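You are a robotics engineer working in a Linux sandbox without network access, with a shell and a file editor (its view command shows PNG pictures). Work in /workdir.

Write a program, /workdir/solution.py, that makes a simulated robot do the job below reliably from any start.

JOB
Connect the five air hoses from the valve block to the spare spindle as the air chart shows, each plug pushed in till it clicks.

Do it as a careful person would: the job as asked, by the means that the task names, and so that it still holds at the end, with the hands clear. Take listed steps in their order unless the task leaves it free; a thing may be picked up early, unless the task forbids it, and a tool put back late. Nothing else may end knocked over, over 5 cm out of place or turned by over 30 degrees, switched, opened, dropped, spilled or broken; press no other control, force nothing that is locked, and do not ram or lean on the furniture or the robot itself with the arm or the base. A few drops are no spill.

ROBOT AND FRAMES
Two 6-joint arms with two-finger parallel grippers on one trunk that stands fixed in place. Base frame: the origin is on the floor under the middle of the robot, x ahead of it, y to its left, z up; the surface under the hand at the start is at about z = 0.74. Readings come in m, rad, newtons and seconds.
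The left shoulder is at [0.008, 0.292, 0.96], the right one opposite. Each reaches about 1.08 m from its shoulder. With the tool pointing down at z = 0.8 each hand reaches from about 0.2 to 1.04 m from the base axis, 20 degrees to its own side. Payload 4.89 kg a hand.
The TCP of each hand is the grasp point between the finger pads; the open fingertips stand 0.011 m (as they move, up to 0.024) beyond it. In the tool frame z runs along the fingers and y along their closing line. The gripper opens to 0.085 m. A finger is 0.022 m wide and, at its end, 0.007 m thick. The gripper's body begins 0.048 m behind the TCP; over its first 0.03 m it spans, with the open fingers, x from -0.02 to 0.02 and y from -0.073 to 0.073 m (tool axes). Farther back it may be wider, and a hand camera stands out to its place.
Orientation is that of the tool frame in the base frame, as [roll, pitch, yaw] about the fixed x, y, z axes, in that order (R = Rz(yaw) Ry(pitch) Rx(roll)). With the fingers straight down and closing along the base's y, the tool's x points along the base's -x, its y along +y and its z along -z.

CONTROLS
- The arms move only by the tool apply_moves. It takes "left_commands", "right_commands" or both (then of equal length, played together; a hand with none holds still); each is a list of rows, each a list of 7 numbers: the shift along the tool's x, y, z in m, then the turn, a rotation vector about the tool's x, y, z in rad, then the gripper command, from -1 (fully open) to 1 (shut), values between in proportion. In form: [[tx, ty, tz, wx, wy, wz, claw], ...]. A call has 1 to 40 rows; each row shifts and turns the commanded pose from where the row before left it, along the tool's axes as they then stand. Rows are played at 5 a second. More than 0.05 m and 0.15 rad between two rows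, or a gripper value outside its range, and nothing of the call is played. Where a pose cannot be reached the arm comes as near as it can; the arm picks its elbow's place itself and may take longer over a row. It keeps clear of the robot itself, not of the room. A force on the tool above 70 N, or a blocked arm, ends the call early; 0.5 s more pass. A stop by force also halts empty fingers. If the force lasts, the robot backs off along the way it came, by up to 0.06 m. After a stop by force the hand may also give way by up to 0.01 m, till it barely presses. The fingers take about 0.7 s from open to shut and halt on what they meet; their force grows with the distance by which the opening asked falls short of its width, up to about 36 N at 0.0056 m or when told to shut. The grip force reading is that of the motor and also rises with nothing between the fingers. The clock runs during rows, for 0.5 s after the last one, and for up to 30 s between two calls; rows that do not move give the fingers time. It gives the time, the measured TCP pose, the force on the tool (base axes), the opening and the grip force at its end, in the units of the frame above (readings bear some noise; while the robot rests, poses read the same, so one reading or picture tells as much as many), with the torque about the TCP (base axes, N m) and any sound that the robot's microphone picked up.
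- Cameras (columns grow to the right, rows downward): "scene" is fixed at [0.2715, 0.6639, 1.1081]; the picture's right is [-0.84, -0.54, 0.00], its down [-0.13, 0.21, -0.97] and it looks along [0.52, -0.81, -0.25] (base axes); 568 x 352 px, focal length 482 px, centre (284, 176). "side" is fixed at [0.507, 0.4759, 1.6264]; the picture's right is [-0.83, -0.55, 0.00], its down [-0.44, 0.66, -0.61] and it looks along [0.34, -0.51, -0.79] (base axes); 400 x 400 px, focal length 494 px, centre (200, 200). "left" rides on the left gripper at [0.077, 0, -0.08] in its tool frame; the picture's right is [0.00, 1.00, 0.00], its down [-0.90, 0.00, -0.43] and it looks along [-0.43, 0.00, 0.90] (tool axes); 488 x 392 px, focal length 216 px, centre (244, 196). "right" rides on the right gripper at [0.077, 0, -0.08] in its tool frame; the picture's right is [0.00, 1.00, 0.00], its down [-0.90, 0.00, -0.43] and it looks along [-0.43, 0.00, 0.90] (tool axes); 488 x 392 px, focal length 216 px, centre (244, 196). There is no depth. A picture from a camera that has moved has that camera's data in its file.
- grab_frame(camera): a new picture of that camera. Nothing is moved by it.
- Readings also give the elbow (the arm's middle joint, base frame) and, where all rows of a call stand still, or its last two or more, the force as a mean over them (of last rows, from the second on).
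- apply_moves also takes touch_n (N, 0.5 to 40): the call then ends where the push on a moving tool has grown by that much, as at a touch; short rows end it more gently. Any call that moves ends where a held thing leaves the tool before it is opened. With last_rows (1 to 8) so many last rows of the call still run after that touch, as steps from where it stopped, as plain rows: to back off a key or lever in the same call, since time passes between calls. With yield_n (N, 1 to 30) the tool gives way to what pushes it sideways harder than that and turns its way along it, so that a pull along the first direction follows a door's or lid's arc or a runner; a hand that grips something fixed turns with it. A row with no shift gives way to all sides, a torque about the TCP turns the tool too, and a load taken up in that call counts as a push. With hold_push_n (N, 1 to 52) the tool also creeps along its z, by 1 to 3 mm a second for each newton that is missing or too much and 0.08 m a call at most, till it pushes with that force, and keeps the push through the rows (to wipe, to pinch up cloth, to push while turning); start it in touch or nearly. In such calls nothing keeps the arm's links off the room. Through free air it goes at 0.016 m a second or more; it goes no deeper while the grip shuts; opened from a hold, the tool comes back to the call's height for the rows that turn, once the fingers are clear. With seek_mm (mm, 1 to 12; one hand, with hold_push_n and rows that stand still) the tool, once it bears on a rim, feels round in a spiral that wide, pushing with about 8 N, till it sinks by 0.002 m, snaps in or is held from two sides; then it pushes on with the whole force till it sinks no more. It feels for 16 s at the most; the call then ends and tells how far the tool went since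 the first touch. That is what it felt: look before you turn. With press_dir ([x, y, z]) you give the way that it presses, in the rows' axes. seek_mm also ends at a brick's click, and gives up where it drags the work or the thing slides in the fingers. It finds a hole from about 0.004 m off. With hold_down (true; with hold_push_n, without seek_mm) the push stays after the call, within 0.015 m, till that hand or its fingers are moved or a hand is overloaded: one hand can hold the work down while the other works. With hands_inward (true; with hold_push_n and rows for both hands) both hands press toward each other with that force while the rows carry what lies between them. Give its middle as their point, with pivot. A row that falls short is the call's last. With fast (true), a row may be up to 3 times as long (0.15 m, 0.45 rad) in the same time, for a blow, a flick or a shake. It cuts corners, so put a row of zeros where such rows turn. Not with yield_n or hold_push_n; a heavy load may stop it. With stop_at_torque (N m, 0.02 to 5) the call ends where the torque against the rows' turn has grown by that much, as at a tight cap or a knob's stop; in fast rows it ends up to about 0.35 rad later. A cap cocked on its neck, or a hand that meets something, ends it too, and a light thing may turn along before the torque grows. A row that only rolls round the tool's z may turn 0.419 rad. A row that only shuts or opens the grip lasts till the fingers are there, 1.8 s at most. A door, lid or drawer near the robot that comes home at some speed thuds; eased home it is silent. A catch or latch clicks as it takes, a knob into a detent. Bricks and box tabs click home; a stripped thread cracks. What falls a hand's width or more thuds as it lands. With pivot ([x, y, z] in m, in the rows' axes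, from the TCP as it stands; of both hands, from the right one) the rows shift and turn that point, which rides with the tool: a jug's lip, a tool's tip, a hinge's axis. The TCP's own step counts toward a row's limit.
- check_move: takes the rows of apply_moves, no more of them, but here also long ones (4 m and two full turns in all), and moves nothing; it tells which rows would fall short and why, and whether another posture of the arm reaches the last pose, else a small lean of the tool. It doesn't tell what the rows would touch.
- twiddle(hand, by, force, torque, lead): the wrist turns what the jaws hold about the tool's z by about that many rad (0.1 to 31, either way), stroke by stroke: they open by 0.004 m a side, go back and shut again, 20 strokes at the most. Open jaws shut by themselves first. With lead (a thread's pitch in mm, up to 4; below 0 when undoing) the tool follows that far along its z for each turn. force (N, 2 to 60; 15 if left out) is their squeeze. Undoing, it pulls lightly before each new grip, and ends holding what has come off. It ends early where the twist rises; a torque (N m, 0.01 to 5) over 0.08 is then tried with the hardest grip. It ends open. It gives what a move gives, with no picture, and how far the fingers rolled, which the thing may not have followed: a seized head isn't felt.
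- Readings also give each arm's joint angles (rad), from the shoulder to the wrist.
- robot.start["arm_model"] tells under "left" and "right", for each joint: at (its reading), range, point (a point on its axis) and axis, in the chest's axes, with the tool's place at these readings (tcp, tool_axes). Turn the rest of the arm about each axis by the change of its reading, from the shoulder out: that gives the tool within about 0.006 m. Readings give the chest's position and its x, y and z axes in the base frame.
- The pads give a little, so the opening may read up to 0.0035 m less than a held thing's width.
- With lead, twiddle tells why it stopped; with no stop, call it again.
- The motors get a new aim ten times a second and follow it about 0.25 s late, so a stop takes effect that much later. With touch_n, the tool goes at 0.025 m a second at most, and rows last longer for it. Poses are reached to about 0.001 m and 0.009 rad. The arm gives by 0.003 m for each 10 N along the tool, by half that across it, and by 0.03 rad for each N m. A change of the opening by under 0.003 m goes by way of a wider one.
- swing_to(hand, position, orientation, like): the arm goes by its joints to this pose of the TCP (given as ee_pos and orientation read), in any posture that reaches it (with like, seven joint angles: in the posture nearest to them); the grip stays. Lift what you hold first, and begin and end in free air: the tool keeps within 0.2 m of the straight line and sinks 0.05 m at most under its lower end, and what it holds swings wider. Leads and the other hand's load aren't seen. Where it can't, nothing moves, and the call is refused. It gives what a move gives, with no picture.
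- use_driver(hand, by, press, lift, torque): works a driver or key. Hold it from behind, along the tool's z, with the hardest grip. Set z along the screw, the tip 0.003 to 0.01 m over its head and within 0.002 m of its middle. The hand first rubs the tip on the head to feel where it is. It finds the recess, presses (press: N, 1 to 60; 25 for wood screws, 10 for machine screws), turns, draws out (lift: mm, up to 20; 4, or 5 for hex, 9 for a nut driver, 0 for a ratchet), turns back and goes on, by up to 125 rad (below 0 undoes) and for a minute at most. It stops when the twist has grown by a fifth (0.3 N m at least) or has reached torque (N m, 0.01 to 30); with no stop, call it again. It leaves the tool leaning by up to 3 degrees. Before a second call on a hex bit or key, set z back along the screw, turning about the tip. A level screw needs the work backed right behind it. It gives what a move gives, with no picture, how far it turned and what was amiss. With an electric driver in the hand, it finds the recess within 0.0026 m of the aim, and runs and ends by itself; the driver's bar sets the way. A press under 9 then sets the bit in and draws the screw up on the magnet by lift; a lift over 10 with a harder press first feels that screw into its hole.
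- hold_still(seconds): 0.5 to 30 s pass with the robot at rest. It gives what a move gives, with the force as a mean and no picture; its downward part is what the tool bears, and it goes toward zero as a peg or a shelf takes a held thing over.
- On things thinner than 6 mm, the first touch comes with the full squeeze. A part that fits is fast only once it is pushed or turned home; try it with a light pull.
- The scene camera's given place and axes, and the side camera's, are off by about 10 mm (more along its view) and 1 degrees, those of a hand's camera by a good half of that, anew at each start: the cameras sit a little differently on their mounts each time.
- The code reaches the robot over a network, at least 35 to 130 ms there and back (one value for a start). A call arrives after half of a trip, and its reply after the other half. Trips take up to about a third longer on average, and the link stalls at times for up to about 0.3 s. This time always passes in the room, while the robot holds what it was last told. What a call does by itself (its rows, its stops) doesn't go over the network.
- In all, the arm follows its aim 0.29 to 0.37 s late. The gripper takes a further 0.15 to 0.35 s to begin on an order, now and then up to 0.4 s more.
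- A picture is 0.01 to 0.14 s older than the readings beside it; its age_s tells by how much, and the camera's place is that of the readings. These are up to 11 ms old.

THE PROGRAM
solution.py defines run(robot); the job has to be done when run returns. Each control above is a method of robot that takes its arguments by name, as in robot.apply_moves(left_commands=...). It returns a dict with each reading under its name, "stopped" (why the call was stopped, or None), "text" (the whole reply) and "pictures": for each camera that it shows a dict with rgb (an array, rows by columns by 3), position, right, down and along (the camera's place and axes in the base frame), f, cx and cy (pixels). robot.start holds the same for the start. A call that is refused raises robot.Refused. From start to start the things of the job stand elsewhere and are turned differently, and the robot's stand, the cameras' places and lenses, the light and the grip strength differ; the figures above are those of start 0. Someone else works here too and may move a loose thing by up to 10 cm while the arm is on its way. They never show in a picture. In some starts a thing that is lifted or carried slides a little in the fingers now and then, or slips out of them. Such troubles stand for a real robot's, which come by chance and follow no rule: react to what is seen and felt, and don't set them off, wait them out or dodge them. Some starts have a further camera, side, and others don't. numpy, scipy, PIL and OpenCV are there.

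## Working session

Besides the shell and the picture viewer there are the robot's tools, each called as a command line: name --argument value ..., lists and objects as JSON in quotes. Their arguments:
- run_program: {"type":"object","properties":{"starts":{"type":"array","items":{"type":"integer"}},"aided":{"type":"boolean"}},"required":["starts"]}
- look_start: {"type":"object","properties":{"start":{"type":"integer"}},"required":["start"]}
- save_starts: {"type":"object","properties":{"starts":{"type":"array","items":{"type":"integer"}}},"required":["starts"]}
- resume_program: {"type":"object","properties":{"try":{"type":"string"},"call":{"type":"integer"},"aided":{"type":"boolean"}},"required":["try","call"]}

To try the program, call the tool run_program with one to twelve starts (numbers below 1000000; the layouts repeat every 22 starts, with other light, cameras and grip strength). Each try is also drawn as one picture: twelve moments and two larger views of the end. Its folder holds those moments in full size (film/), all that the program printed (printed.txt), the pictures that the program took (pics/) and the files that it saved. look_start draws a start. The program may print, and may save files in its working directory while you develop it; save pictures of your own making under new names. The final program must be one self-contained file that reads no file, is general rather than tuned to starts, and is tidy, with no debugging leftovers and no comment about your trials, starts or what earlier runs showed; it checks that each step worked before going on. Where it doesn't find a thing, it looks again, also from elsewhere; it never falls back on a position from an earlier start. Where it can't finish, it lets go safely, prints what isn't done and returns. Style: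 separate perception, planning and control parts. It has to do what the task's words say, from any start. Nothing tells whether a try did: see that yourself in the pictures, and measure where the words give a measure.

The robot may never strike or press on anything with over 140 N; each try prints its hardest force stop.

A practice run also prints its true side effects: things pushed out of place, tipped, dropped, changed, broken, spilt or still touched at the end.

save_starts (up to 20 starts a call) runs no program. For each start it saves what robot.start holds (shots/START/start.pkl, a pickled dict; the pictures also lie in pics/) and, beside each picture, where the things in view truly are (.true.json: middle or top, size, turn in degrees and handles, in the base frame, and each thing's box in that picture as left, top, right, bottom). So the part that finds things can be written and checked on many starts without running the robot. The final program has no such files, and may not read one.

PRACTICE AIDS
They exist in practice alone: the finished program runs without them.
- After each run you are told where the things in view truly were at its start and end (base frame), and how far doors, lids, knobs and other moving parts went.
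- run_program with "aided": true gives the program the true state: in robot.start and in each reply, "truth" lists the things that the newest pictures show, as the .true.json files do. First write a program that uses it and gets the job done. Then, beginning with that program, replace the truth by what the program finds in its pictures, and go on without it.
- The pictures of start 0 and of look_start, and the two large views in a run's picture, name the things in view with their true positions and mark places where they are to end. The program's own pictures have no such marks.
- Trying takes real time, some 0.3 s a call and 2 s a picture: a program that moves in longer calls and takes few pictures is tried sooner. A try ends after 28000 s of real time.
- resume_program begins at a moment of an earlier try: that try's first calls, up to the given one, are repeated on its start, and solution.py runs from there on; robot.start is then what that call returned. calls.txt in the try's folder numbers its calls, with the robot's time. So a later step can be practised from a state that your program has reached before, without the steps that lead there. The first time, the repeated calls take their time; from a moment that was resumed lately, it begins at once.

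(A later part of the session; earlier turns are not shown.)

```bash
cd /workdir; cat src/e_job.py
```

```text
# ======================================================================================
# The job
# ======================================================================================

PORT_VIEWS = [dict(pitch=0.85), dict(pitch=0.55, spin=0.8), dict(pitch=0.4, roll=0.35),
              dict(pitch=0.4, roll=-0.35), dict(pitch=0.55, spin=-0.8)]
HELD_SHIFT = 0.0025  # how far a plug may have slid in the fingers
SEATED_GAP = 0.003  # how far a seated plug may seem to stand out of its port
EDGE_MARGIN = 0.06  # loose plugs nearer than this to the bench's edge are moved inward
ATTEMPTS = 12  # for each plug, between two inspections


@contextmanager
def may_fail():
    """A step whose failure is told, and then made good by the steps after it."""
    try:
        yield
    except Failure as failure:
        print(f"Trying again: {failure}.")


class Job:
    """The order of the work. A plug is known by the name of its block and its colour."""

    def __init__(self, robot):
        self.arms = Arms(robot)
        self.blocks, self.hands, self.chart, self.planner = {}, {}, None, None
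        self.connected = set()
        self.offered = set()  # plugs that were brought to their port and may be in it
        self.tried = defaultdict(list)  # for each plug, the places where a grip was tried
        self.secured = Counter()  # how often each hose was moved away from the edge

    # ---------------------------------------------------------------- survey

    def find_blocks(self):
        """Place both blocks roughly, and give each to the hand on its side."""
        arms, views = self.arms, []
        for x, y, z in ((0.76, 0.0, 1.0), (0.68, 0.06, 1.06), (0.72, -0.04, 1.1)):
            for hand in SIDE:
                arms.set_opening(hand, MAX_OPENING)
            arms.travel_both({hand: [Pose(np.array([x, y + 0.22 * SIDE[hand] - 0.04, z]), tool_axes(pitch=0.3))]
                              for hand in SIDE})
            for hand in SIDE:
                view = arms.look(hand)
                view.camera.table_colour = table_colour(view, Pose.level([0.76, view.eye.p[1], TABLE_Z], 0), (0.1, 0.2))
                views.append(view)
            found = find_blocks(views)
            if min(score for score, _ in found.values()) > 0.25:
                self.blocks = {name: block for name, (_, block) in found.items()}
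                self.hands = dict(zip(sorted(found, key=lambda name: -self.blocks[name].frame.p[1]), SIDE))
                return
        raise Failure("the valve block and the spindle were not found")

    def measure_ports(self):
        """Fit both blocks and cameras; returns the lettering above the ports."""
        arms, views, labels, trusted = self.arms, {name: [] for name in self.blocks}, {}, {}
        for distance, above_axis in ((0.2, 0.2), (0.23, 0.1), (0.18, 0.3)):
            for lean in PORT_VIEWS:
                paths = {}
                for name, hand in self.hands.items():
                    row = self.blocks[name].frame
                    axes = tool_axes(row.heading, **lean)
                    paths[hand] = [arms.cameras[hand].tool_to_see(row.p, axes, distance, above_axis)]
                arms.travel_both(paths, settle=1)
                for name, hand in self.hands.items():
                    views[name].append(arms.look(hand))
            for name in self.blocks:
                self.blocks[name], trusted[name] = calibrate(views[name], self.blocks[name])
                labels[name] = port_labels(views[name][-len(PORT_VIEWS)], self.blocks[name])
            if all(trusted.values()):
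                return labels
        raise Failure("the ports could not be measured")

    def read_chart(self, labels):
        """Learn which port of each block takes which colour."""
        middle = np.mean([block.frame.p for block in self.blocks.values()], axis=0)
        for hand, shift in product(("right", "left"), ([0.03, 0, 0.25], [-0.04, 0.06, 0.25], [-0.04, -0.07, 0.23])):
            self.go(hand, Pose(middle + shift, tool_axes(pitch=0.95)))
            self.chart = read_chart(self.arms.look(hand), labels)
            if self.chart:
                return
        raise Failure("the air chart could not be read")

    # ---------------------------------------------------------------- getting about and looking

    def park_pose(self, hand):
        block = next(self.blocks[name] for name in self.hands if self.hands[name] == hand)
        return Pose(block.frame.at([-0.27, 0.17 * SIDE[hand], 0.27]), tool_axes())

    def park(self, hand):
        if np.linalg.norm(self.arms.pose(hand).p - self.park_pose(hand).p) > 0.02:
            self.arms.travel(hand, self.park_pose(hand))

    def go(self, hand, pose):
        """Bring one empty hand to a pose in free air, and the other out of its way."""
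        self.park(OTHER[hand])
        self.arms.travel(hand, pose, settle=1)

    def look_down(self, hand, point, distance):
        self.arms.set_opening(hand, MAX_OPENING)
        self.go(hand, self.planner.viewpoint(hand, self.arms.cameras[hand], point, distance))
        return self.arms.look(hand)

    def ground(self, view, middle, half_size, step, height):
        level = Pose.level([*middle[:2], self.blocks["valve"].table_z + height], 0)
        return Ground(view, self.blocks.values(), level, half_size, step)

    def port(self, name, colour):
        return self.blocks[name].port(self.chart[name][colour])

    def anchor(self, colour):
        """The middle of the hose's plug that is already seated, if one is."""
        return next((self.port(name, colour).at([-SLEEVE_HALF, 0, 0])
                     for name in self.blocks if (name, colour) in self.connected), None)

    def gaps(self, name, colours):
        """How far each of these plugs stands out of its port; None where it isn't in it."""
        hand, gaps = self.hands[name], dict.fromkeys(colours)
        for aside in (0.0, 0.06):
            view = self.look_down(hand, self.blocks[name].frame.at([-0.06, aside * SIDE[hand], 0]), 0.26)
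            for colour in colours:
                shift = sleeve_shift(view, colour, self.port(name, colour) @ Pose.level([-SLEEVE_HALF, 0, 0], 0))
                if shift is not None and (gaps[colour] is None or -shift < gaps[colour]):
                    gaps[colour] = -shift
            print("  gaps", {c: g if g is None else round(g * 1e3, 1) for c, g in gaps.items()})  # DEBUG
            if all(gap is not None and gap < SEATED_GAP for gap in gaps.values()):
                break
        return gaps

    def find_plug(self, name, colour):
        """The hose's loose plug on this block's side, or else where the hose is lost to sight; with the ground."""
        hand, block, anchor = self.hands[name], self.blocks[name], self.anchor(colour)
        midline = np.mean([other.frame.p[1] for other in self.blocks.values()])

        def outward(plug):
            return SIDE[hand] * (plug.pose.p[1] - midline)

        def is_wanted(plug, view):
            if anchor is None:
                return outward(plug) > 0
            return np.linalg.norm(view.project(plug.pose.p) - view.project(anchor)) > 25

        def promise(plug):
            in_vain = sum(np.linalg.norm(place - plug.pose.p) < 0.045 for place in self.tried[name, colour])
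            return plug.score - 0.2 * in_vain * plug.covered, outward(plug)

        found = []
        for ahead, aside, distance in ((-0.15, 0.11, 0.35), (-0.15, -0.06, 0.33), (-0.25, 0.16, 0.3)):
            middle = block.frame.at([ahead, aside * SIDE[hand], -PORT_HEIGHT])
            view = self.look_down(hand, middle, distance)
            ground = self.ground(view, middle, (0.27, 0.38), 0.002, SLEEVE_RADIUS)
            plugs = [refine_plug(view, self.blocks.values(), colour, plug, 0.004) for plug in ground.plugs[colour][:4]]
            print("  cand", [(round(float(q.score), 2), q.pose.p[:2].round(3).tolist(), round(float(q.pose.heading), 2)) for q in plugs])  # DEBUG
            plugs = [plug for plug in plugs if plug.in_sight] + ([] if found else hose_ends(ground, colour))
            found += [(plug, ground) for plug in plugs if is_wanted(plug, view)]
            if any(not plug.covered for plug, _ in found):
                break
        if not found:
            raise Failure(f"the {colour} hose's loose end was not seen")
        return max(found, key=lambda pair: promise(pair[0]))

    # ---------------------------------------------------------------- one plug

    def choose_grasp(self, name, colour, pitches):
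        """A grasp on the plug or its hose, by the other hand if need be; with the plug's pose and the ground."""
        hand, block, tried = self.hands[name], self.blocks[name], self.tried[name, colour]
        plug, ground = self.find_plug(name, colour)
        plug, hose = plug_with_hose(ground, colour, plug)
        holds = holds_on(plug, hose, block)
        rough = (self.planner.best_grasp(hand, ground, holds, pitches, 0.005, tried)
                 or self.planner.best_grasp(OTHER[hand], ground, holds, (), 0.005, tried))
        if not rough:
            raise Failure(f"the {colour} hose can't be gripped as it lies")
        plug, holds, close = self.look_closely(colour, rough, plug, block)
        grasp = self.planner.best_grasp(rough.hand, close, holds, pitches if rough.hand == hand else (), 0.003, tried)
        tried.append((grasp or rough).hold.frame.p)
        if not grasp:
            raise Failure(f"the {colour} hose does not lie as it seemed to")
        return grasp, plug.pose, ground

    def look_closely(self, colour, grasp, plug, block):
        """Look from just above a grasp; returns the plug, the holds that are really there, and the ground."""
        self.arms.set_opening(grasp.hand, MAX_OPENING)
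        self.go(grasp.hand, grasp.above)
        view, hold = self.arms.look(grasp.hand), grasp.hold
        ground = self.ground(view, hold.frame.p, (0.09, 0.09), 0.001, hold.height)
        if not hold.on_plug:
            frame = centre_on_hose(ground, colour, hold.frame)
            return plug, [replace(hold, frame=frame)] if frame else [], ground
        plug = plug_again(view, self.blocks.values(), colour, plug)
        holds = holds_on(plug, [], block) if plug else []
        return plug, [other for other in holds if np.dot(other.frame.R[:, 0], hold.frame.R[:, 0]) > 0], ground

    def bring_to_port(self, hand, colour, insertion):
        """Carry the plug before its port, and check that it has stayed in its place in the fingers."""
        arms, before = self.arms, insertion.tool_at(-0.025)
        arms.travel(hand.name, hand.pose.shifted(0.09 * UP), step=0.02)
        if hand.holds_sleeve():
            arms.travel(hand.name, before.shifted(0.05 * UP), before, insertion.tool_at(-0.012), step=0.025, settle=2)
        if not hand.holds_sleeve():
            raise Failure(f"the {colour} plug has slipped")
        shift = sleeve_shift(arms.look(hand.name), colour, hand.pose @ insertion.held)
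        print("  HELD", insertion.held.p, shift if shift is None else round(shift * 1e3, 1), round(float(np.arcsin(insertion.held.R[2, 0])), 3))  # DEBUG
        if shift is None or abs(shift) > HELD_SHIFT:
            raise Failure(f"the {colour} plug has slid in the fingers")
        arms.travel(hand.name, insertion.tool_at(-0.006), settle=1)

    def from_table(self, name, colour, insertions):
        """Take a plug from the table into its port or, failing that, to a free place. True once it's seated."""
        grasp, plug, ground = self.choose_grasp(name, colour, insertions)
        hand, insertion = Hand(self.arms, grasp.hand), None
        print("  grasp", grasp.hand[0], grasp.tool.p[:2].round(3), grasp.tool.R[:, 2].round(2), "h", round(tool_heading(grasp.tool), 2), "r", grasp.hold.radius, "o", round(grasp.opening * 1e3), "cost", round(grasp.cost, 2), "fit", grasp.insertion_pitch)  # DEBUG
        if grasp.opening == 0:
            hand.rake(grasp)
            return False
        hand.close_on(grasp)
        if grasp.insertion_pitch is not None and hand.holds_sleeve():
            insertion = insertions[grasp.insertion_pitch]
            insertion.held.p = hand.pose.local(plug.p) * [1, 0, 1]
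            with may_fail():
                self.bring_to_port(hand, colour, insertion)
                self.offered.add((name, colour))
                if hand.push_home(insertion):
                    return True
                raise Failure(f"the {colour} plug did not click in")
        in_port = insertion and np.linalg.norm(hand.pose.p - insertion.tool_at(0.012).p) < 0.012
        if hand.opening > 0.002 and not in_port:
            if insertion:
                self.arms.probe(hand.name, hand.pose.shifted(-0.02 * insertion.port.R[:, 0]), force=12, step=0.005)
            rest = self.planner.resting_pose(self.hands[name], ground, colour, plug, grasp, self.blocks[name],
                                             self.anchor(colour))
            print("  resting", rest.p[:2].round(3), round(tool_heading(rest), 2))  # DEBUG
            hand.set_down(rest)
        return False

    def from_port(self, name, colour, gap):
        """Grip a plug that hangs in its port, and push it home. True once it's seated."""
        hand = Hand(self.arms, self.hands[name])
        insertion = next(iter(self.planner.insertions(hand.name, self.port(name, colour)).values()))
        tool = insertion.tool_at(STEM_LENGTH - gap)
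        self.arms.set_opening(hand.name, 2 * SLEEVE_RADIUS + 0.012)
        self.go(hand.name, tool.withdrawn(0.06).shifted([-0.03, 0, 0.04]))
        if self.arms.probe(hand.name, tool.withdrawn(0.035), tool, force=4, step=0.005):
            raise Failure("the fingers came down on something")
        self.arms.grip(hand.name, 0)
        return hand.holds_sleeve() and (hand.push_home(insertion) or gap < SEATED_GAP)

    def attempt(self, name, colour):
        """One go at connecting a plug."""
        gap = self.gaps(name, [colour])[colour] if (name, colour) in self.offered else None
        if gap is None:
            self.offered.discard((name, colour))
            seated = self.from_table(name, colour, self.planner.insertions(self.hands[name], self.port(name, colour)))
        else:
            seated = self.from_port(name, colour, gap)
        if seated:
            self.connected.add((name, colour))

    # ---------------------------------------------------------------- all plugs

    @contextmanager
    def step(self):
        """A piece of work that may fail, and ends with the hands empty and raised."""
        self.planner.taken_ports = [self.port(*plug) for plug in self.connected]
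        with may_fail():
            yield
        for hand in SIDE:
            if self.arms.claw[hand] == 1 or self.arms.pose(hand).p[2] < TABLE_Z + 0.1:
                with may_fail():
                    Hand(self.arms, hand).let_go()

    def ends_near_edge(self):
        """The hoses whose loose spindle end lies so near the bench's edge that other hoses could push it off."""
        hand, block = self.hands["spindle"], self.blocks["spindle"]
        self.arms.set_opening(hand, MAX_OPENING)
        self.park(hand)
        middle = block.frame.at([0.04 - BENCH_FRONT, 0.13 * SIDE[hand], 0])
        ground = self.ground(self.arms.look(hand), middle, (0.1, 0.3), 0.002, SLEEVE_RADIUS)
        print("  edge", {c[0]: [(round(float(q.score), 2), round(float(block.from_edge(q.pose.p)), 3)) for q in ground.plugs[c][:1] if q.score > 0.45] for c in HUES})  # DEBUG
        return [colour for colour, plugs in ground.plugs.items() if ("spindle", colour) not in self.connected
                and any(plug.score > 0.55 and block.from_edge(plug.pose.p) < EDGE_MARGIN for plug in plugs)]

    def secure_ends(self, next_plug):
        """Move loose ends away from the edge, except the one that is connected next."""
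        endangered = []
        with self.step():
            endangered = self.ends_near_edge()
        for colour in endangered:
            if ("spindle", colour) != next_plug and self.secured[colour] < 3:
                self.secured[colour] += 1
                print("PLUG secure", colour)  # DEBUG
                with self.step():
                    self.from_table("spindle", colour, insertions={})

    def connect_block(self, name):
        """From the inner port outward, so that no hose winds round another; a stubborn plug waits its turn."""
        waiting = sorted((colour for colour in HUES if (name, colour) not in self.connected),
                         key=lambda colour: -SIDE[self.hands[name]] * self.chart[name][colour])
        attempts, failures = Counter(), Counter()
        while waiting:
            colour = waiting.pop(0)
            if not attempts[colour]:
                self.secure_ends((name, colour))
            print("PLUG", name, colour, attempts[colour])  # DEBUG
            attempts[colour] += 1
            failures[colour] += 1
            with self.step():
                self.attempt(name, colour)
                failures[colour] = 0
            if (name, colour) not in self.connected and attempts[colour] < ATTEMPTS:
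                waiting.insert(failures[colour] // 2 + (attempts[colour] % 4 == 0), colour)

    def inspect(self, name):
        """Look a block's plugs over; those that aren't home have to be done again."""
        for colour, gap in self.gaps(name, list(HUES)).items():
            if gap is None or gap > SEATED_GAP:
                self.connected.discard((name, colour))

    def run(self):
        self.find_blocks()
        labels = self.measure_ports()
        self.planner = Planner(self.arms.robot.start, self.blocks.values())
        self.read_chart(labels)
        for _ in range(3):
            for name in self.blocks:
                self.connect_block(name)
            for name in reversed(self.blocks):
                with self.step():
                    self.inspect(name)
            if len(self.connected) == 2 * len(HUES):
                break
        for hand in SIDE:
            self.park(hand)


def run(robot):
    job = Job(robot)
    try:
        job.run()
    except Failure as failure:
        print(f"Stopped: {failure}.")
    for name, colour in product(("valve", "spindle"), HUES):
        if (name, colour) not in job.connected:
            print(f"Not done: the {colour} hose is not connected to the {name}.")
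```

```bash
cd /workdir; cat src/b3_plugs.py; cat src/z_debug.py; ls runs | tail -8; cat tools/b.sh; cat tools/sheet.py
```

```text
# ======================================================================================
# Perception: plugs and hoses
# ======================================================================================

@dataclass
class Plug:
    """A loose plug and how well it was seen. With a score of 0, the pose is where its hose is lost to sight."""
    pose: Pose
    score: float

    @property
    def in_sight(self):
        return self.score > 0.45

    @property
    def covered(self):
        return self.score < 0.65


class Ground:
    """The colours of a view laid onto a level plane around a frame, without the blocks and what is off the bench."""

    def __init__(self, view, blocks, frame, half_size, step):
        self.frame, self.step = frame, step
        self.half = np.round(np.array(half_size) / step).astype(int)
        clear = np.ones(view.rgb.shape[:2], np.float32)
        for block in blocks:
            for outline in block.outlines:
                if view.eye.local(outline)[:, 2].min() > 0.01:
                    cv2.fillConvexPoly(clear, cv2.convexHull(np.round(view.project(outline)).astype(np.int32)), 0)

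        size = tuple(2 * self.half + 1)
        rows, columns = np.indices(size[::-1])
        self.points = frame.at(step * np.dstack([columns - self.half[0], rows - self.half[1], 0 * rows]))
        on_bench = np.all([block.from_edge(self.points) > -STEM_END for block in blocks], axis=0)

        def flat(image):
            steps = step * frame.R[:, 0], step * frame.R[:, 1]
            return on_bench * view.unwarp(image * clear, self.points[0, 0], *steps, size)

        self.seen = flat(1)
        self.layers = {colour: flat(layer) for colour, layer in view.colours.items()}
        self.brass = self.layers["yellow"] + self.layers["orange"]
        self.cluttered = np.minimum(sum(self.layers.values()), 1)

    @cached_property
    def plugs(self):
        """For each colour, the likely places of its plugs."""
        return {colour: match_plugs(self, colour, np.radians(np.arange(0, 360, 15))) for colour in HUES}

    @cached_property
    def tall(self):
        """The part of the clutter that is plugs, which stand higher than hoses."""
        tall = np.zeros_like(self.seen)
        for colour, matches in self.plugs.items():
            for plug in (plug for plug in matches if plug.score > 0.5):
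                off_axis = box_distance(plug.pose.local(self.points), [FERRULE_END, 0, 0], [STEM_END - 0.006, 0, 0])
                tall = np.maximum(tall, (off_axis < 0.011) * np.minimum(self.layers[colour] + self.brass, 1))
        return tall

    def sample(self, layer, points):
        q = self.frame.local(points)[..., :2] / self.step + self.half
        return ndimage.map_coordinates(layer, [q[..., 1], q[..., 0]], order=1)


@lru_cache(maxsize=None)
def plug_filters(heading, step, shape):
    """The spectra of filters for the layers of a plug's own colour and of brass; a plug in full view gives about 1."""
    v, u = np.meshgrid(*(step * size * fft.fftfreq(size) for size in shape), indexing="ij")
    x, y = u * np.cos(heading) + v * np.sin(heading), v * np.cos(heading) - u * np.sin(heading)

    def box(start, end, half_width):
        return ramp(np.minimum(np.minimum(x - start, end - x), half_width - np.abs(y)), -step, step)

    def mean_of(area):
        return (area / area.sum()).astype(np.float32)

    sleeve = box(-SLEEVE_HALF, SLEEVE_HALF, SLEEVE_RADIUS)
    around = (box(-SLEEVE_HALF - 0.006, SLEEVE_HALF + 0.006, SLEEVE_RADIUS + 0.005)
              - np.maximum(sleeve, box(-1, 1, 0.006)))
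    metal = box(SLEEVE_HALF, STEM_END, STEM_RADIUS) + box(FERRULE_END, -SLEEVE_HALF, FERRULE_RADIUS)
    flanks = sleeve - box(-SLEEVE_HALF, SLEEVE_HALF, HOSE_RADIUS) * 0.7
    behind, ahead = box(-0.044, -0.032, HOSE_RADIUS), box(0.034, 0.042, 0.01)
    own = 0.75 * (mean_of(flanks) - mean_of(np.maximum(around, 0))) + 0.12 * mean_of(behind) - 0.5 * mean_of(ahead)
    return np.conj(fft.rfft2([own, 0.13 * mean_of(metal)]))


def match_plugs(ground, colour, headings):
    """The likely plugs of this colour, the best first; x points from the sleeve's middle to the tip."""
    rows, columns = ground.seen.shape
    shape = tuple(fft.next_fast_len(size + int(0.046 / ground.step), real=True) for size in (rows, columns))
    spectra = fft.rfft2([ground.layers[colour], ground.brass], shape)
    scores = [fft.irfft2((spectra * plug_filters(heading, ground.step, shape)).sum(axis=0), shape)[:rows, :columns]
              for heading in headings]
    best, which = np.max(scores, axis=0), np.argmax(scores, axis=0)
    tops = (best == ndimage.maximum_filter(best, int(0.05 / ground.step))) & (best > 0.3)
    found = [Plug(Pose.level(ground.points[r, c], ground.frame.heading + headings[which[r, c]]), best[r, c])
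             for r, c in zip(*np.nonzero(tops))]
    return sorted(found, key=lambda plug: -plug.score)


def refine_plug(view, blocks, colour, plug, search):
    """The plug as it is seen within `search` of where it is thought to be."""
    for step, margin, headings in ((0.0015, search, np.radians(np.arange(0, 360, 10))),
                                   (0.0005, 0.003, np.radians(np.arange(-10, 11, 2)))):
        found = match_plugs(Ground(view, blocks, plug.pose, [0.046 + margin] * 2, step), colour, headings)
        plug = found[0] if found else Plug(plug.pose, 0.0)
    return plug


def plug_again(view, blocks, colour, plug):
    """A plug in a closer view. If hoses hide it there, it keeps its pose; None if it has gone."""
    seen = refine_plug(view, blocks, colour, plug, 0.02)
    print("  close", round(float(seen.score), 2), plug.pose.local(seen.pose.p), round(wrap(seen.pose.heading - plug.pose.heading), 2))  # DEBUG
    if not seen.covered:
        return seen if abs(np.sin(seen.pose.heading - plug.pose.heading)) < 0.5 else None
    sleeve = Ground(view, blocks, plug.pose, (SLEEVE_HALF, SLEEVE_RADIUS), 0.001)
    print("  hidden", sleeve.cluttered.mean(), sleeve.layers[colour].mean())  # DEBUG
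    return Plug(plug.pose, 0.5) if sleeve.cluttered.mean() > 0.55 else None


def sleeve_shift(view, colour, plug):
    """How far along its axis a plug is from where it should be; None if no sleeve of this colour is there."""
    ground = Ground(view, [], plug, (0.04, 0.007), 0.0005)
    x = (np.arange(ground.seen.shape[1]) - ground.half[0]) * ground.step
    flanks = ground.layers[colour][[0, 1, 2, 3, -4, -3, -2, -1]].mean(axis=0)
    sleeve = ndimage.uniform_filter1d(flanks, int(0.014 / ground.step))
    sleeve[np.abs(x + 0.006) > 0.016] = 0
    inside = np.argmax(sleeve - 10 * np.abs(x + 0.004))
    behind = np.nonzero(flanks[:inside] < 0.6 * sleeve[inside])[0]
    if sleeve[inside] < 0.5 or len(behind) == 0:
        return None
    eye = plug.local(view.eye.p)
    return x[behind[-1]] + SLEEVE_HALF + 0.0047 * abs((eye[0] + SLEEVE_HALF) / eye[2])


def trace_hose(ground, colour, place, course):
    """Frames along a hose from this place on, 6 mm apart, x pointing back."""
    frames, seen, doubt = [], 0, 0
    while doubt < 6 and len(frames) * 0.006 < HOSE_LENGTH:
        courses = course + np.radians(np.arange(-30, 31, 3))
        ways = np.column_stack([np.cos(courses), np.sin(courses), 0 * courses])
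        colouring = ground.sample(ground.layers[colour], place + np.linspace(0.004, 0.02, 9)[:, None, None] * ways)
        course = np.average(courses, weights=np.exp(12 * colouring.mean(axis=0) - 4 * (courses - course) ** 2))
        place = place + 0.006 * np.array([np.cos(course), np.sin(course), 0])
        frames.append(Pose.level(place, wrap(course + np.pi)))
        if ground.sample(ground.layers[colour], place[None])[0] > 0.4:
            seen, doubt = len(frames), 0
        else:
            doubt += 1 - 0.7 * ground.sample(ground.cluttered, place[None])[0]
    return frames[:seen]


def plug_with_hose(ground, colour, plug):
    """The plug and the frames along its hose. Which way round a covered plug lies, its hose tells."""
    turns = (0, np.pi) if plug.in_sight and plug.covered else (0,)
    plugs = [Plug(plug.pose @ Pose.level([0, 0, 0], angle), plug.score) for angle in turns]
    hoses = [trace_hose(ground, colour, way.pose.at([FERRULE_END * way.in_sight, 0, 0]), way.pose.heading + np.pi)
             for way in plugs]
    return max(zip(plugs, hoses), key=lambda pair: len(pair[1]))


def centre_on_hose(ground, colour, frame):
    """The frame shifted sideways onto the hose; None if the hose isn't there."""
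    across = np.arange(-0.015, 0.015, 0.0005)
    points = frame.at([[[x, y, 0] for y in across] for x in (-0.005, 0, 0.005)])
    profile = ndimage.gaussian_filter1d(ground.sample(ground.layers[colour], points).mean(axis=0), 4, mode="constant")
    return Pose(frame.at([0, across[profile.argmax()], 0]), frame.R) if profile.max() > 0.4 else None


def hose_ends(ground, colour):
    """Where the longest piece of a hose in view is lost to sight, x pointing onward."""
    labels, count = ndimage.label(ground.layers[colour] > 0.5)
    if count == 0:
        return []
    piece = np.argwhere(labels == 1 + np.bincount(labels.ravel())[1:].argmax())
    seed = ground.points[tuple(piece[len(piece) // 2])]
    trails = sorted((trace_hose(ground, colour, seed, course) for course in np.pi / 4 * np.arange(8)), key=len)
    ends = [trail[-1] for trail in trails[-4:] if len(trail) > 3]
    return [Plug(Pose.level(end.p, wrap(end.heading + np.pi)), 0.0) for end in ends]




# ---- DEBUG TAIL
import pickle as _pickle, time as _time, builtins as _b, traceback as _tb
np.set_printoptions(precision=4, suppress=True, linewidth=170)
DBG = []
_f = None
_said = set()
def print(*a):
    if _f: _b.print(*a, file=_f, flush=True)
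    if str(a[0]).startswith(('Trying', 'Not done', 'Stopped', 'END', 'Again')) and a[0] not in _said: _b.print(*a); _said.add(a[0])
class _Log:
    def __init__(s, robot):
        s.r = robot; s.start = robot.start; s.Refused = robot.Refused; s.calls = []; s.t = 0
    def __getattr__(s, name):
        def call(**k):
            rep = getattr(s.r, name)(**k)
            s.calls.append((name, k, rep)); s.last = rep
            if name == 'apply_moves':
                s.t = rep['time_s']
                txt = [l[:150] for l in rep['text'].split('\n') if not l.startswith(('left_', 'right_', 'chest', 'time_s', 'left joints', 'right joints'))]
                for h in ('left', 'right'):
                    if h + '_commands' in k:
                        print(f"     #{len(s.calls)} t={rep['time_s']} {h[0]} n={len(k[h+'_commands'])}", rep[h + '_ee_pos'], 'w', rep[h + '_width'], 'F', rep[h + '_wrist_force'], {a: b for a, b in k.items() if 'commands' not in a and a != 'press_dir'} or '', txt or '')
            else:
                print(f"     #{len(s.calls)} {name} {k if name == 'grab_frame' else ''}")
            return rep
        return call
_run = run
def run(robot):
    global _f
    _f = open('debug.txt', 'w')
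    L = _Log(robot)
    try:
        _run(L)
    except Exception:
        print('Stopped EXC', _tb.format_exc()[-900:])
        raise
    finally:
        _pickle.dump({'start': robot.start, 'calls': L.calls}, open('log.pkl', 'wb'))
        print('END t', L.t, 'calls', len(L.calls), 'cpu', round(_time.process_time()))
022_start3319
022_start3320
023_start106
023_start128
023_start150
023_start18
023_start3318
023_start40
# brief log: b.sh run [n]
awk '/^     #/{match($0,/#[0-9]+/); n=substr($0,RSTART,RLENGTH); next} /^  depth|^  HELD|^  short|^calib/{next} /^PLUG/{printf "\n%s %s",n,substr($0,6); next} /^  cand/{split($0,a,"), "); printf " |%s",substr(a[1],9); next} /^  close/{printf " c%s",$2; next} {gsub(/np.float64/,""); gsub(/opening [0-9.]*/,""); gsub(/  +/," "); printf " ;%s",substr($0,1,110)}' runs/$1/debug.txt | cut -c1-260 | head -${2:-200}
import sys, glob
from PIL import Image, ImageDraw
run, cols, scale = sys.argv[1], int(sys.argv[2]), float(sys.argv[3])
ims = []
for k in sys.argv[4:]:
    f = glob.glob(f'/workdir/runs/{run}/pics/{int(k):03d}_*.png')[0]
    im = Image.open(f).convert('RGB').rotate(180); im = im.resize((int(im.width*scale), int(im.height*scale)), Image.LANCZOS)
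    ImageDraw.Draw(im).text((4, 4), f.split('/')[-1], fill=(255, 0, 255)); ims.append(im)
w, h = ims[0].size
S = Image.new('RGB', (w*cols, h*((len(ims)+cols-1)//cols)))
for i, im in enumerate(ims): S.paste(im, (w*(i % cols), h*(i//cols)))
S.save('/workdir/v/a.png')
```

```bash
cd /workdir; cat src/b_percep.py; sh tools/b.sh 023_start106 140
```

```text
# ======================================================================================
# Perception: cameras and colours
# ======================================================================================

class Camera:
    """What is known of a hand camera: its mount on the tool and the colour it gives the table."""

    def __init__(self, picture, tool):
        axes = np.column_stack([picture["right"], picture["down"], picture["along"]])
        self.nominal = tool.inverse() @ Pose(np.array(picture["position"]), Rotation.from_matrix(axes).as_matrix())
        self.error = np.zeros(6)
        self.table_colour = None
        self.K = np.array([[picture["f"], 0, picture["cx"] - 0.5], [0, picture["f"], picture["cy"] - 0.5], [0, 0, 1]])

    @property
    def mount(self):
        return self.nominal @ Pose(self.error[:3], Rotation.from_rotvec(self.error[3:]).as_matrix())

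    def tool_to_see(self, point, axes, distance, above_axis):
        """The tool pose that shows `point` that many radians above the middle of the picture."""
        sight = axes @ self.mount.R @ [0, -np.sin(above_axis), np.cos(above_axis)]
        return Pose(point - distance * sight - axes @ self.mount.p, axes)


class View:
    """A picture of a hand camera with the tool pose at which it was taken."""

    def __init__(self, rgb, tool, camera):
        self.rgb, self.tool, self.camera = np.asarray(rgb, np.float32)[..., :3], tool, camera

    @property
    def eye(self):
        return self.tool @ self.camera.mount

    @property
    def balanced(self):
        return self.rgb / self.camera.table_colour

    @cached_property
    def colours(self):
        return colour_maps(self.balanced)

    def project(self, points):
        q = self.eye.local(points) @ self.camera.K.T
        return q[..., :2] / np.maximum(q[..., 2:], 1e-3)

    def unwarp(self, image, origin, column_step, row_step, size):
        """The image laid onto a plane in the room; `size` is (columns, rows)."""
        eye = self.eye
        H = self.camera.K @ eye.R.T @ np.column_stack([column_step, row_step, origin - eye.p])
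        return cv2.warpPerspective(image, H, size, flags=cv2.INTER_LINEAR | cv2.WARP_INVERSE_MAP)

    def above_fingers(self):
        """The part of the picture that the gripper never hides."""
        mask = np.zeros(self.rgb.shape[:2], np.float32)
        mask[:int(self.camera.K[1, 2] + 0.1 * self.camera.K[1, 1])] = 1
        return mask


def ramp(values, low, high):
    return np.clip((values - low) / (high - low), 0, 1)


def table_colour(view, frame, half_size):
    """The median colour of a patch of the table."""
    steps = np.linspace(-1, 1, 40)
    patch = frame.at([[half_size[0] * a, half_size[1] * b, 0] for a in steps for b in steps])
    u, v = np.round(view.project(patch)).astype(int).T
    inside = (u >= 0) & (u < view.rgb.shape[1]) & (v >= 0) & (v < view.above_fingers()[:, 0].sum())
    return np.median(view.rgb[v[inside], u[inside]], axis=0)


def colour_maps(balanced):
    """For each hose colour, how much each pixel is of it, from 0 to 1."""
    r, g, b = np.moveaxis(cv2.GaussianBlur(balanced, (0, 0), 0.6), 2, 0)
    across, along = 0.866 * (g - b), r - (g + b) / 2
    hue = np.degrees(np.arctan2(across, along))
    saturation = np.hypot(across, along) / (np.maximum(np.maximum(r, g), b) + 0.1)
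    gaps = {name: np.abs((hue - value + 180) % 360 - 180) for name, value in HUES.items()}
    maps = {}
    for name, gap in gaps.items():
        rival = np.min([other for key, other in gaps.items() if key != name], axis=0)
        faint = {"yellow": 0.28, "green": 0.13}.get(name, 0.21)
        maps[name] = (ramp(rival - gap, -4, 4) * ramp(gap, 40, 28) * ramp(saturation, faint, faint + 0.2)
                      ).astype(np.float32)
    return maps


# ======================================================================================
# Perception: the ports
# ======================================================================================

def find_blocks(views):
    """Rough poses of the blue and the black row of brass ports, with how clearly each was seen."""
    step, origin, size = 0.002, np.array([0.5, -0.8, TABLE_Z + PORT_HEIGHT]), (800, 320)
    found = {"valve": (0.0, None), "spindle": (0.0, None)}
    for view in views:
        maps, usable = view.colours, view.above_fingers()
        dark = ramp(view.balanced.max(axis=2), 0.7, 0.5) * (1 - maps["blue"])
        layers = np.dstack([maps["yellow"] + maps["orange"], maps["blue"], dark]) * usable[..., None]
        flat = view.unwarp(layers.astype(np.float32), origin, [0, step, 0], [step, 0, 0], size)
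        flat = cv2.GaussianBlur(flat, (0, 0), 0.005 / step)
        for heading in np.radians(np.arange(-30, 31, 1.5)):
            def along_row(layer, place):
                shift = place * PORT_PITCH / step * np.array([np.cos(heading), -np.sin(heading)])
                return cv2.warpAffine(flat[..., layer], np.column_stack([np.eye(2), -shift]), size)

            rings = np.array([along_row(0, place) for place in range(-2, 3)])
            gaps = np.arange(-1.5, 2)
            brass = (rings.mean(axis=0) + rings.min(axis=0)) / 2 - np.mean([along_row(0, g) for g in gaps], axis=0)
            for name, layer in (("valve", 1), ("spindle", 2)):
                score = brass * np.mean([along_row(layer, g) for g in gaps], axis=0)
                row, column = np.unravel_index(score.argmax(), score.shape)
                if score[row, column] > found[name][0]:
                    position = origin + step * np.array([row, column, 0]) - [0.006, 0, 0]
                    found[name] = (score[row, column], Block(Pose.level(position, heading)))
    return found


def find_bore(view, port, search):
    """The pixel of a port's dark bore, looked for within `search` of where it should be."""
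    step = 0.0004
    half, margin = int(0.8 * PORT_RADIUS / step), int(search / step)
    radius = step * np.hypot(*np.mgrid[-half:half + 1, -half:half + 1])
    ring = ramp(radius, BORE_RADIUS - 0.001, BORE_RADIUS + 0.001) - 1
    ring = (ring - ring[radius < half * step].mean()) * (radius < half * step)
    r, g, b = np.moveaxis(view.balanced, 2, 0)
    reach = half + margin
    patch = view.unwarp(((r + g) / 2 - b).astype(np.float32), port.at([0, -reach * step, -reach * step]),
                        port.R[:, 1] * step, port.R[:, 2] * step, (2 * reach + 1,) * 2)
    if patch.std() < 0.03:
        return None
    score = np.nan_to_num(cv2.matchTemplate(patch, ring.astype(np.float32), cv2.TM_CCOEFF_NORMED,
                                            mask=(radius < half * step).astype(np.float32)), posinf=0, neginf=0)
    strength = cv2.matchTemplate(patch, ring.astype(np.float32), cv2.TM_CCORR) / (ring ** 2).sum()
    score[strength < 0.12] = 0
    row, column = np.unravel_index(score.argmax(), score.shape)
    if score[row, column] < 0.85 or not (0 < row < 2 * margin and 0 < column < 2 * margin):
        return None
    row, column = peak(score, row, column)
    return view.project(port.at([0, (column - margin) * step, (row - margin) * step]))


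def peak(score, row, column):
    """A maximum's place between the pixels."""
    def offset(before, here, after):
        return np.clip(0.5 * (before - after) / min(before - 2 * here + after, -1e-9), -0.5, 0.5)

    return (row + offset(*score[row - 1:row + 2, column]), column + offset(*score[row, column - 1:column + 2]))


def calibrate(views, block):
    """Fit a block's pose and the mount of the camera to the bores seen in its views.

    Returns the block and whether the fit can be trusted.
    """
    camera = views[0].camera
    for search in (0.022, 0.008, 0.003):
        sightings = [(view, index, find_bore(view, block.port(index), search)) for view in views for index in range(5)]
        sightings = [sighting for sighting in sightings if sighting[2] is not None]
        if len(sightings) < 8:
            return block, False

        def misfit(x):
            camera.error = x[:6]
            mouths = Block(Pose.level(x[6:9], x[9])).mouths
            pixels = np.ravel([view.project(mouths[index]) - pixel for view, index, pixel in sightings])
            return np.r_[pixels / 0.15, x[:3] / 0.005, x[3:6] / 0.012]

        fit = least_squares(misfit, np.r_[camera.error, block.frame.p, block.frame.heading],
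                            loss="soft_l1", x_scale=1e-3)
        errors = 0.15 * np.linalg.norm(misfit(fit.x)[:-6].reshape(-1, 2), axis=1)
        block = Block(Pose.level(fit.x[6:9], fit.x[9]))
    good = [sighting for sighting, error in zip(sightings, errors) if error < 0.7]
    trusted = len({index for _, index, _ in good}) == 5 and len({id(view) for view, _, _ in good}) >= 4
    print("calib", len(sightings), len(good), np.median(errors).round(3), fit.x.round(4), (np.sqrt(np.diag(np.linalg.inv(fit.jac.T @ fit.jac)))*1e3).round(2))  # DEBUG
    return block, trusted and len(good) >= 14


 ; edge {'r': [], 'o': [], 'y': [], 'g': [(0.66, 0.076)], 'b': [(0.69, 0.054)]}
#23 secure blue |(0.83, [0.639, -0.426], -1.61 c0.85 ; grasp r [ 0.64 -0.423] [ 0. 0. -1.] h -1.61 r 0.008 o 28 cost 0.08 fit None ; resting [ 0.706 -0.432] -1.61
#35 valve orange 0 |(0.87, [0.746, 0.312], 1.57 c0.9 ; grasp l [0.745 0.308] [ 0. 0. -1.] h 1.57 r 0.008 o 28 cost 0.0 fit 0 ; edge {'r': [], 'o': [], 'y': [], 'g': [(0.64, 0.074)], 'b': [(0.62, 0.116)]}
#53 valve green 0 |(0.81, [0.67, 0.344], 1.57 c0.86 ; grasp l [0.67 0.34] [ 0. 0. -1.] h 1.57 r 0.008 o 28 cost 0.0 fit 0 ; edge {'r': [], 'o': [], 'y': [], 'g': [(0.63, 0.056)], 'b': [(0.66, 0.116)]}
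#70 secure green |(0.78, [0.643, -0.343], -1.83)] c0.83 ; grasp r [ 0.645 -0.34 ] [ 0. 0. -1.] h -1.83 r 0.008 o 28 cost 0.08 fit None ; resting [ 0.726 -0.342] -1.53
#83 valve yellow 0 |(0.82, [0.8, 0.282], 1.64 c0.88 ; grasp l [0.8 0.279] [ 0. 0. -1.] h 1.64 r 0.008 o 28 cost 0.0 fit 0 ; edge {'r': [], 'o': [], 'y': [], 'g': [], 'b': [(0.64, 0.124)]}
#101 valve red 0 |(0.83, [0.758, 0.207], 1.57 c0.88 ; grasp l [0.759 0.204] [ 0. 0. -1.] h 1.57 r 0.008 o 28 cost 0.0 fit 0 ; edge {'r': [], 'o': [], 'y': [], 'g': [], 'b': [(0.64, 0.124)]}
#118 valve blue 0 |(0.84, [0.649, 0.176], 1.45 c0.86 ; grasp l [0.649 0.174] [ 0. 0. -1.] h 1.45 r 0.008 o 28 cost 0.0 fit 0 ; edge {'r': [], 'o': [(0.45, 0.128)], 'y': [], 'g': [(0.56, 0.11)], 'b': [(0.69, 0.102)]}
#135 spindle red 0 |(0.75, [0.759, -0.414], -1.57 c0.79 ; grasp r [ 0.759 -0.411] [ 0. 0. -1.] h -1.57 r 0.008 o 28 cost 0.08 fit 0 ; edge {'r': [], 'o': [], 'y': [], 'g': [(0.6, 0.066)], 'b': [(0.66, 0.07)]}
#154 spindle blue 0 |(0.83, [0.655, -0.299], -1.38 c0.85 ; grasp r [ 0.656 -0.297] [ 0. 0. -1.] h -1.38 r 0.008 o 28 cost 0.0 fit 0 ; edge {'r': [], 'o': [], 'y': [], 'g': [], 'b': []}
#172 spindle green 0 |(0.42, [0.788, -0.183], -0.79)] |(0.53, [0.875, 0.06], 1.54 |(0.59, [0.789, -0.182], -0.93 c0.68 ; grasp r [ 0.788 -0.189] [ 0.14 -0.06 -0.99] h -0.44 r 0.008 o 22 cost 0.11 fit 0.15 ;Trying again: the green plug has slid in the fingers. 
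#192 spindle green 1 |(0.59, [0.771, -0.214], -0.59 |(0.71, [0.771, -0.218], -0.56 c0.79 ; grasp r [ 0.768 -0.216] [ 0.13 -0.08 -0.99] h -0.56 r 0.008 o 28 cost 0.08 fit 0.15 ; resting [ 0.791 -0.272] -0.56
#209 spindle green 2 |(0.74, [0.786, -0.257], -0.89)] c0.85 ; grasp r [ 0.785 -0.261] [ 0. 0. -1.] h -0.86 r 0.008 o 28 cost 0.06 fit 0 ; edge {'r': [], 'o': [], 'y': [], 'g': [], 'b': []}
#227 spindle orange 0 |(0.84, [0.809, -0.48], -1.05 c0.89 ; grasp r [ 0.808 -0.478] [ 0. 0. -1.] h -1.05 r 0.008 o 28 cost 0.0 fit 0 ; edge {'r': [], 'o': [], 'y': [], 'g': [], 'b': []}
#245 spindle yellow 0 |(0.79, [0.851, -0.414], -0.94 c0.87 ; grasp r [ 0.848 -0.412] [ 0.1 0.07 -0.99] h -0.94 r 0.008 o 28 cost 0.03 fit 0 ;Trying again: the fingers came down on something.
#253 spindle yellow 1 |(0.8, [0.851, -0.413], -0.91)] ; grasp r [ 0.826 -0.379] [ 0. 0. -1.] h -0.93 r 0.003 o 18 cost 0.14 fit None ; resting [ 0.771 -0.381] -0.93
#265 spindle yellow 2 |(0.8, [0.799, -0.421], -0.86)] c0.86 ; grasp r [ 0.797 -0.418] [ 0. 0. -1.] h -0.86 r 0.008 o 28 cost 0.0 fit 0 ; gaps {'red': (0.5), 'orange': (1.5), 'yellow': (1.0), 'green': (0.5), 'blue': (6.0)} ; gaps {'red': (-0.5), 'orange': (1.0)
#289 spindle blue 0 ; gaps {'blue': (6.0)} ; gaps {'blue': (6.0)}
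#299 spindle blue 1 ; gaps {'blue': (5.9)} ; gaps {'blue': (5.9)}
#308 spindle blue 2 ; gaps {'blue': (6.0)} ; gaps {'blue': (6.0)}
#317 spindle blue 3 ; gaps {'blue': (6.4)} ; gaps {'blue': (6.4)}
#326 spindle blue 4 ; gaps {'blue': (5.5)} ; gaps {'blue': (5.5)}
#335 spindle blue 5 ; gaps {'blue': (6.4)} ; gaps {'blue': (6.4)}
#344 spindle blue 6 ; gaps {'blue': (5.9)} ; gaps {'blue': (5.9)}
#353 spindle blue 7 ; gaps {'blue': (6.5)} ; gaps {'blue': (6.5)}
#362 spindle blue 8 ; gaps {'blue': (6.0)} ; gaps {'blue': (6.0)}
#371 spindle blue 9 ; gaps {'blue': (6.5)} ; gaps {'blue': (6.5)}
#380 spindle blue 10 ; gaps {'blue': (6.0)} ; gaps {'blue': (6.0)}
#389 spindle blue 11 ; gaps {'blue': (5.4)} ; gaps {'blue': (5.4)} ; gaps {'red': (0.4), 'orange': (0.9), 'yellow': (0.4), 'green': (0.4), 'blue': (6.4)} ; gaps {'red': (0.4), 'orange': (0.9), 'yellow': (0.4), 'green': (0.4), 'blue': (6.4)} ; gaps {'red': (-1.
#406 spindle blue 0 ; gaps {'blue': (5.5)} ; gaps {'blue': (5.5)}
#416 spindle blue 1 ; gaps {'blue': (6.0)} ; gaps {'blue': (6.0)}
#425 spindle blue 2 ; gaps {'blue': (5.5)} ; gaps {'blue': (5.5)}
#434 spindle blue 3 ; gaps {'blue': (5.0)} ; gaps {'blue': (5.0)}
#443 spindle blue 4 ; gaps {'blue': (5.9)} ; gaps {'blue': (5.9)}
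#452 spindle blue 5 ; gaps {'blue': (5.9)} ; gaps {'blue': (5.9)}
#461 spindle blue 6 ; gaps {'blue': (6.4)} ; gaps {'blue': (6.4)}
#470 spindle blue 7 ; gaps {'blue': (6.0)} ; gaps {'blue': (6.0)}
#479 spindle blue 8 ; gaps {'blue': (5.9)} ; gaps {'blue': (5.9)}
#488 spindle blue 9 ; gaps {'blue': (6.0)} ; gaps {'blue': (6.0)}
#497 spindle blue 10 ; gaps {'blue': (6.0)} ; gaps {'blue': (6.0)}
#506 spindle blue 11 ; gaps {'blue': (6.0)} ; gaps {'blue': (6.0)} ; gaps {'red': (-0.0), 'orange': (1.0), 'yellow': (0.5), 'green': (-0.0), 'blue': (6.0)} ; gaps {'red': (-0.1), 'orange': (0.9), 'yellow': (0.4), 'green': (-0.1), 'blue': (6.0)} ; gaps {'red': 
```

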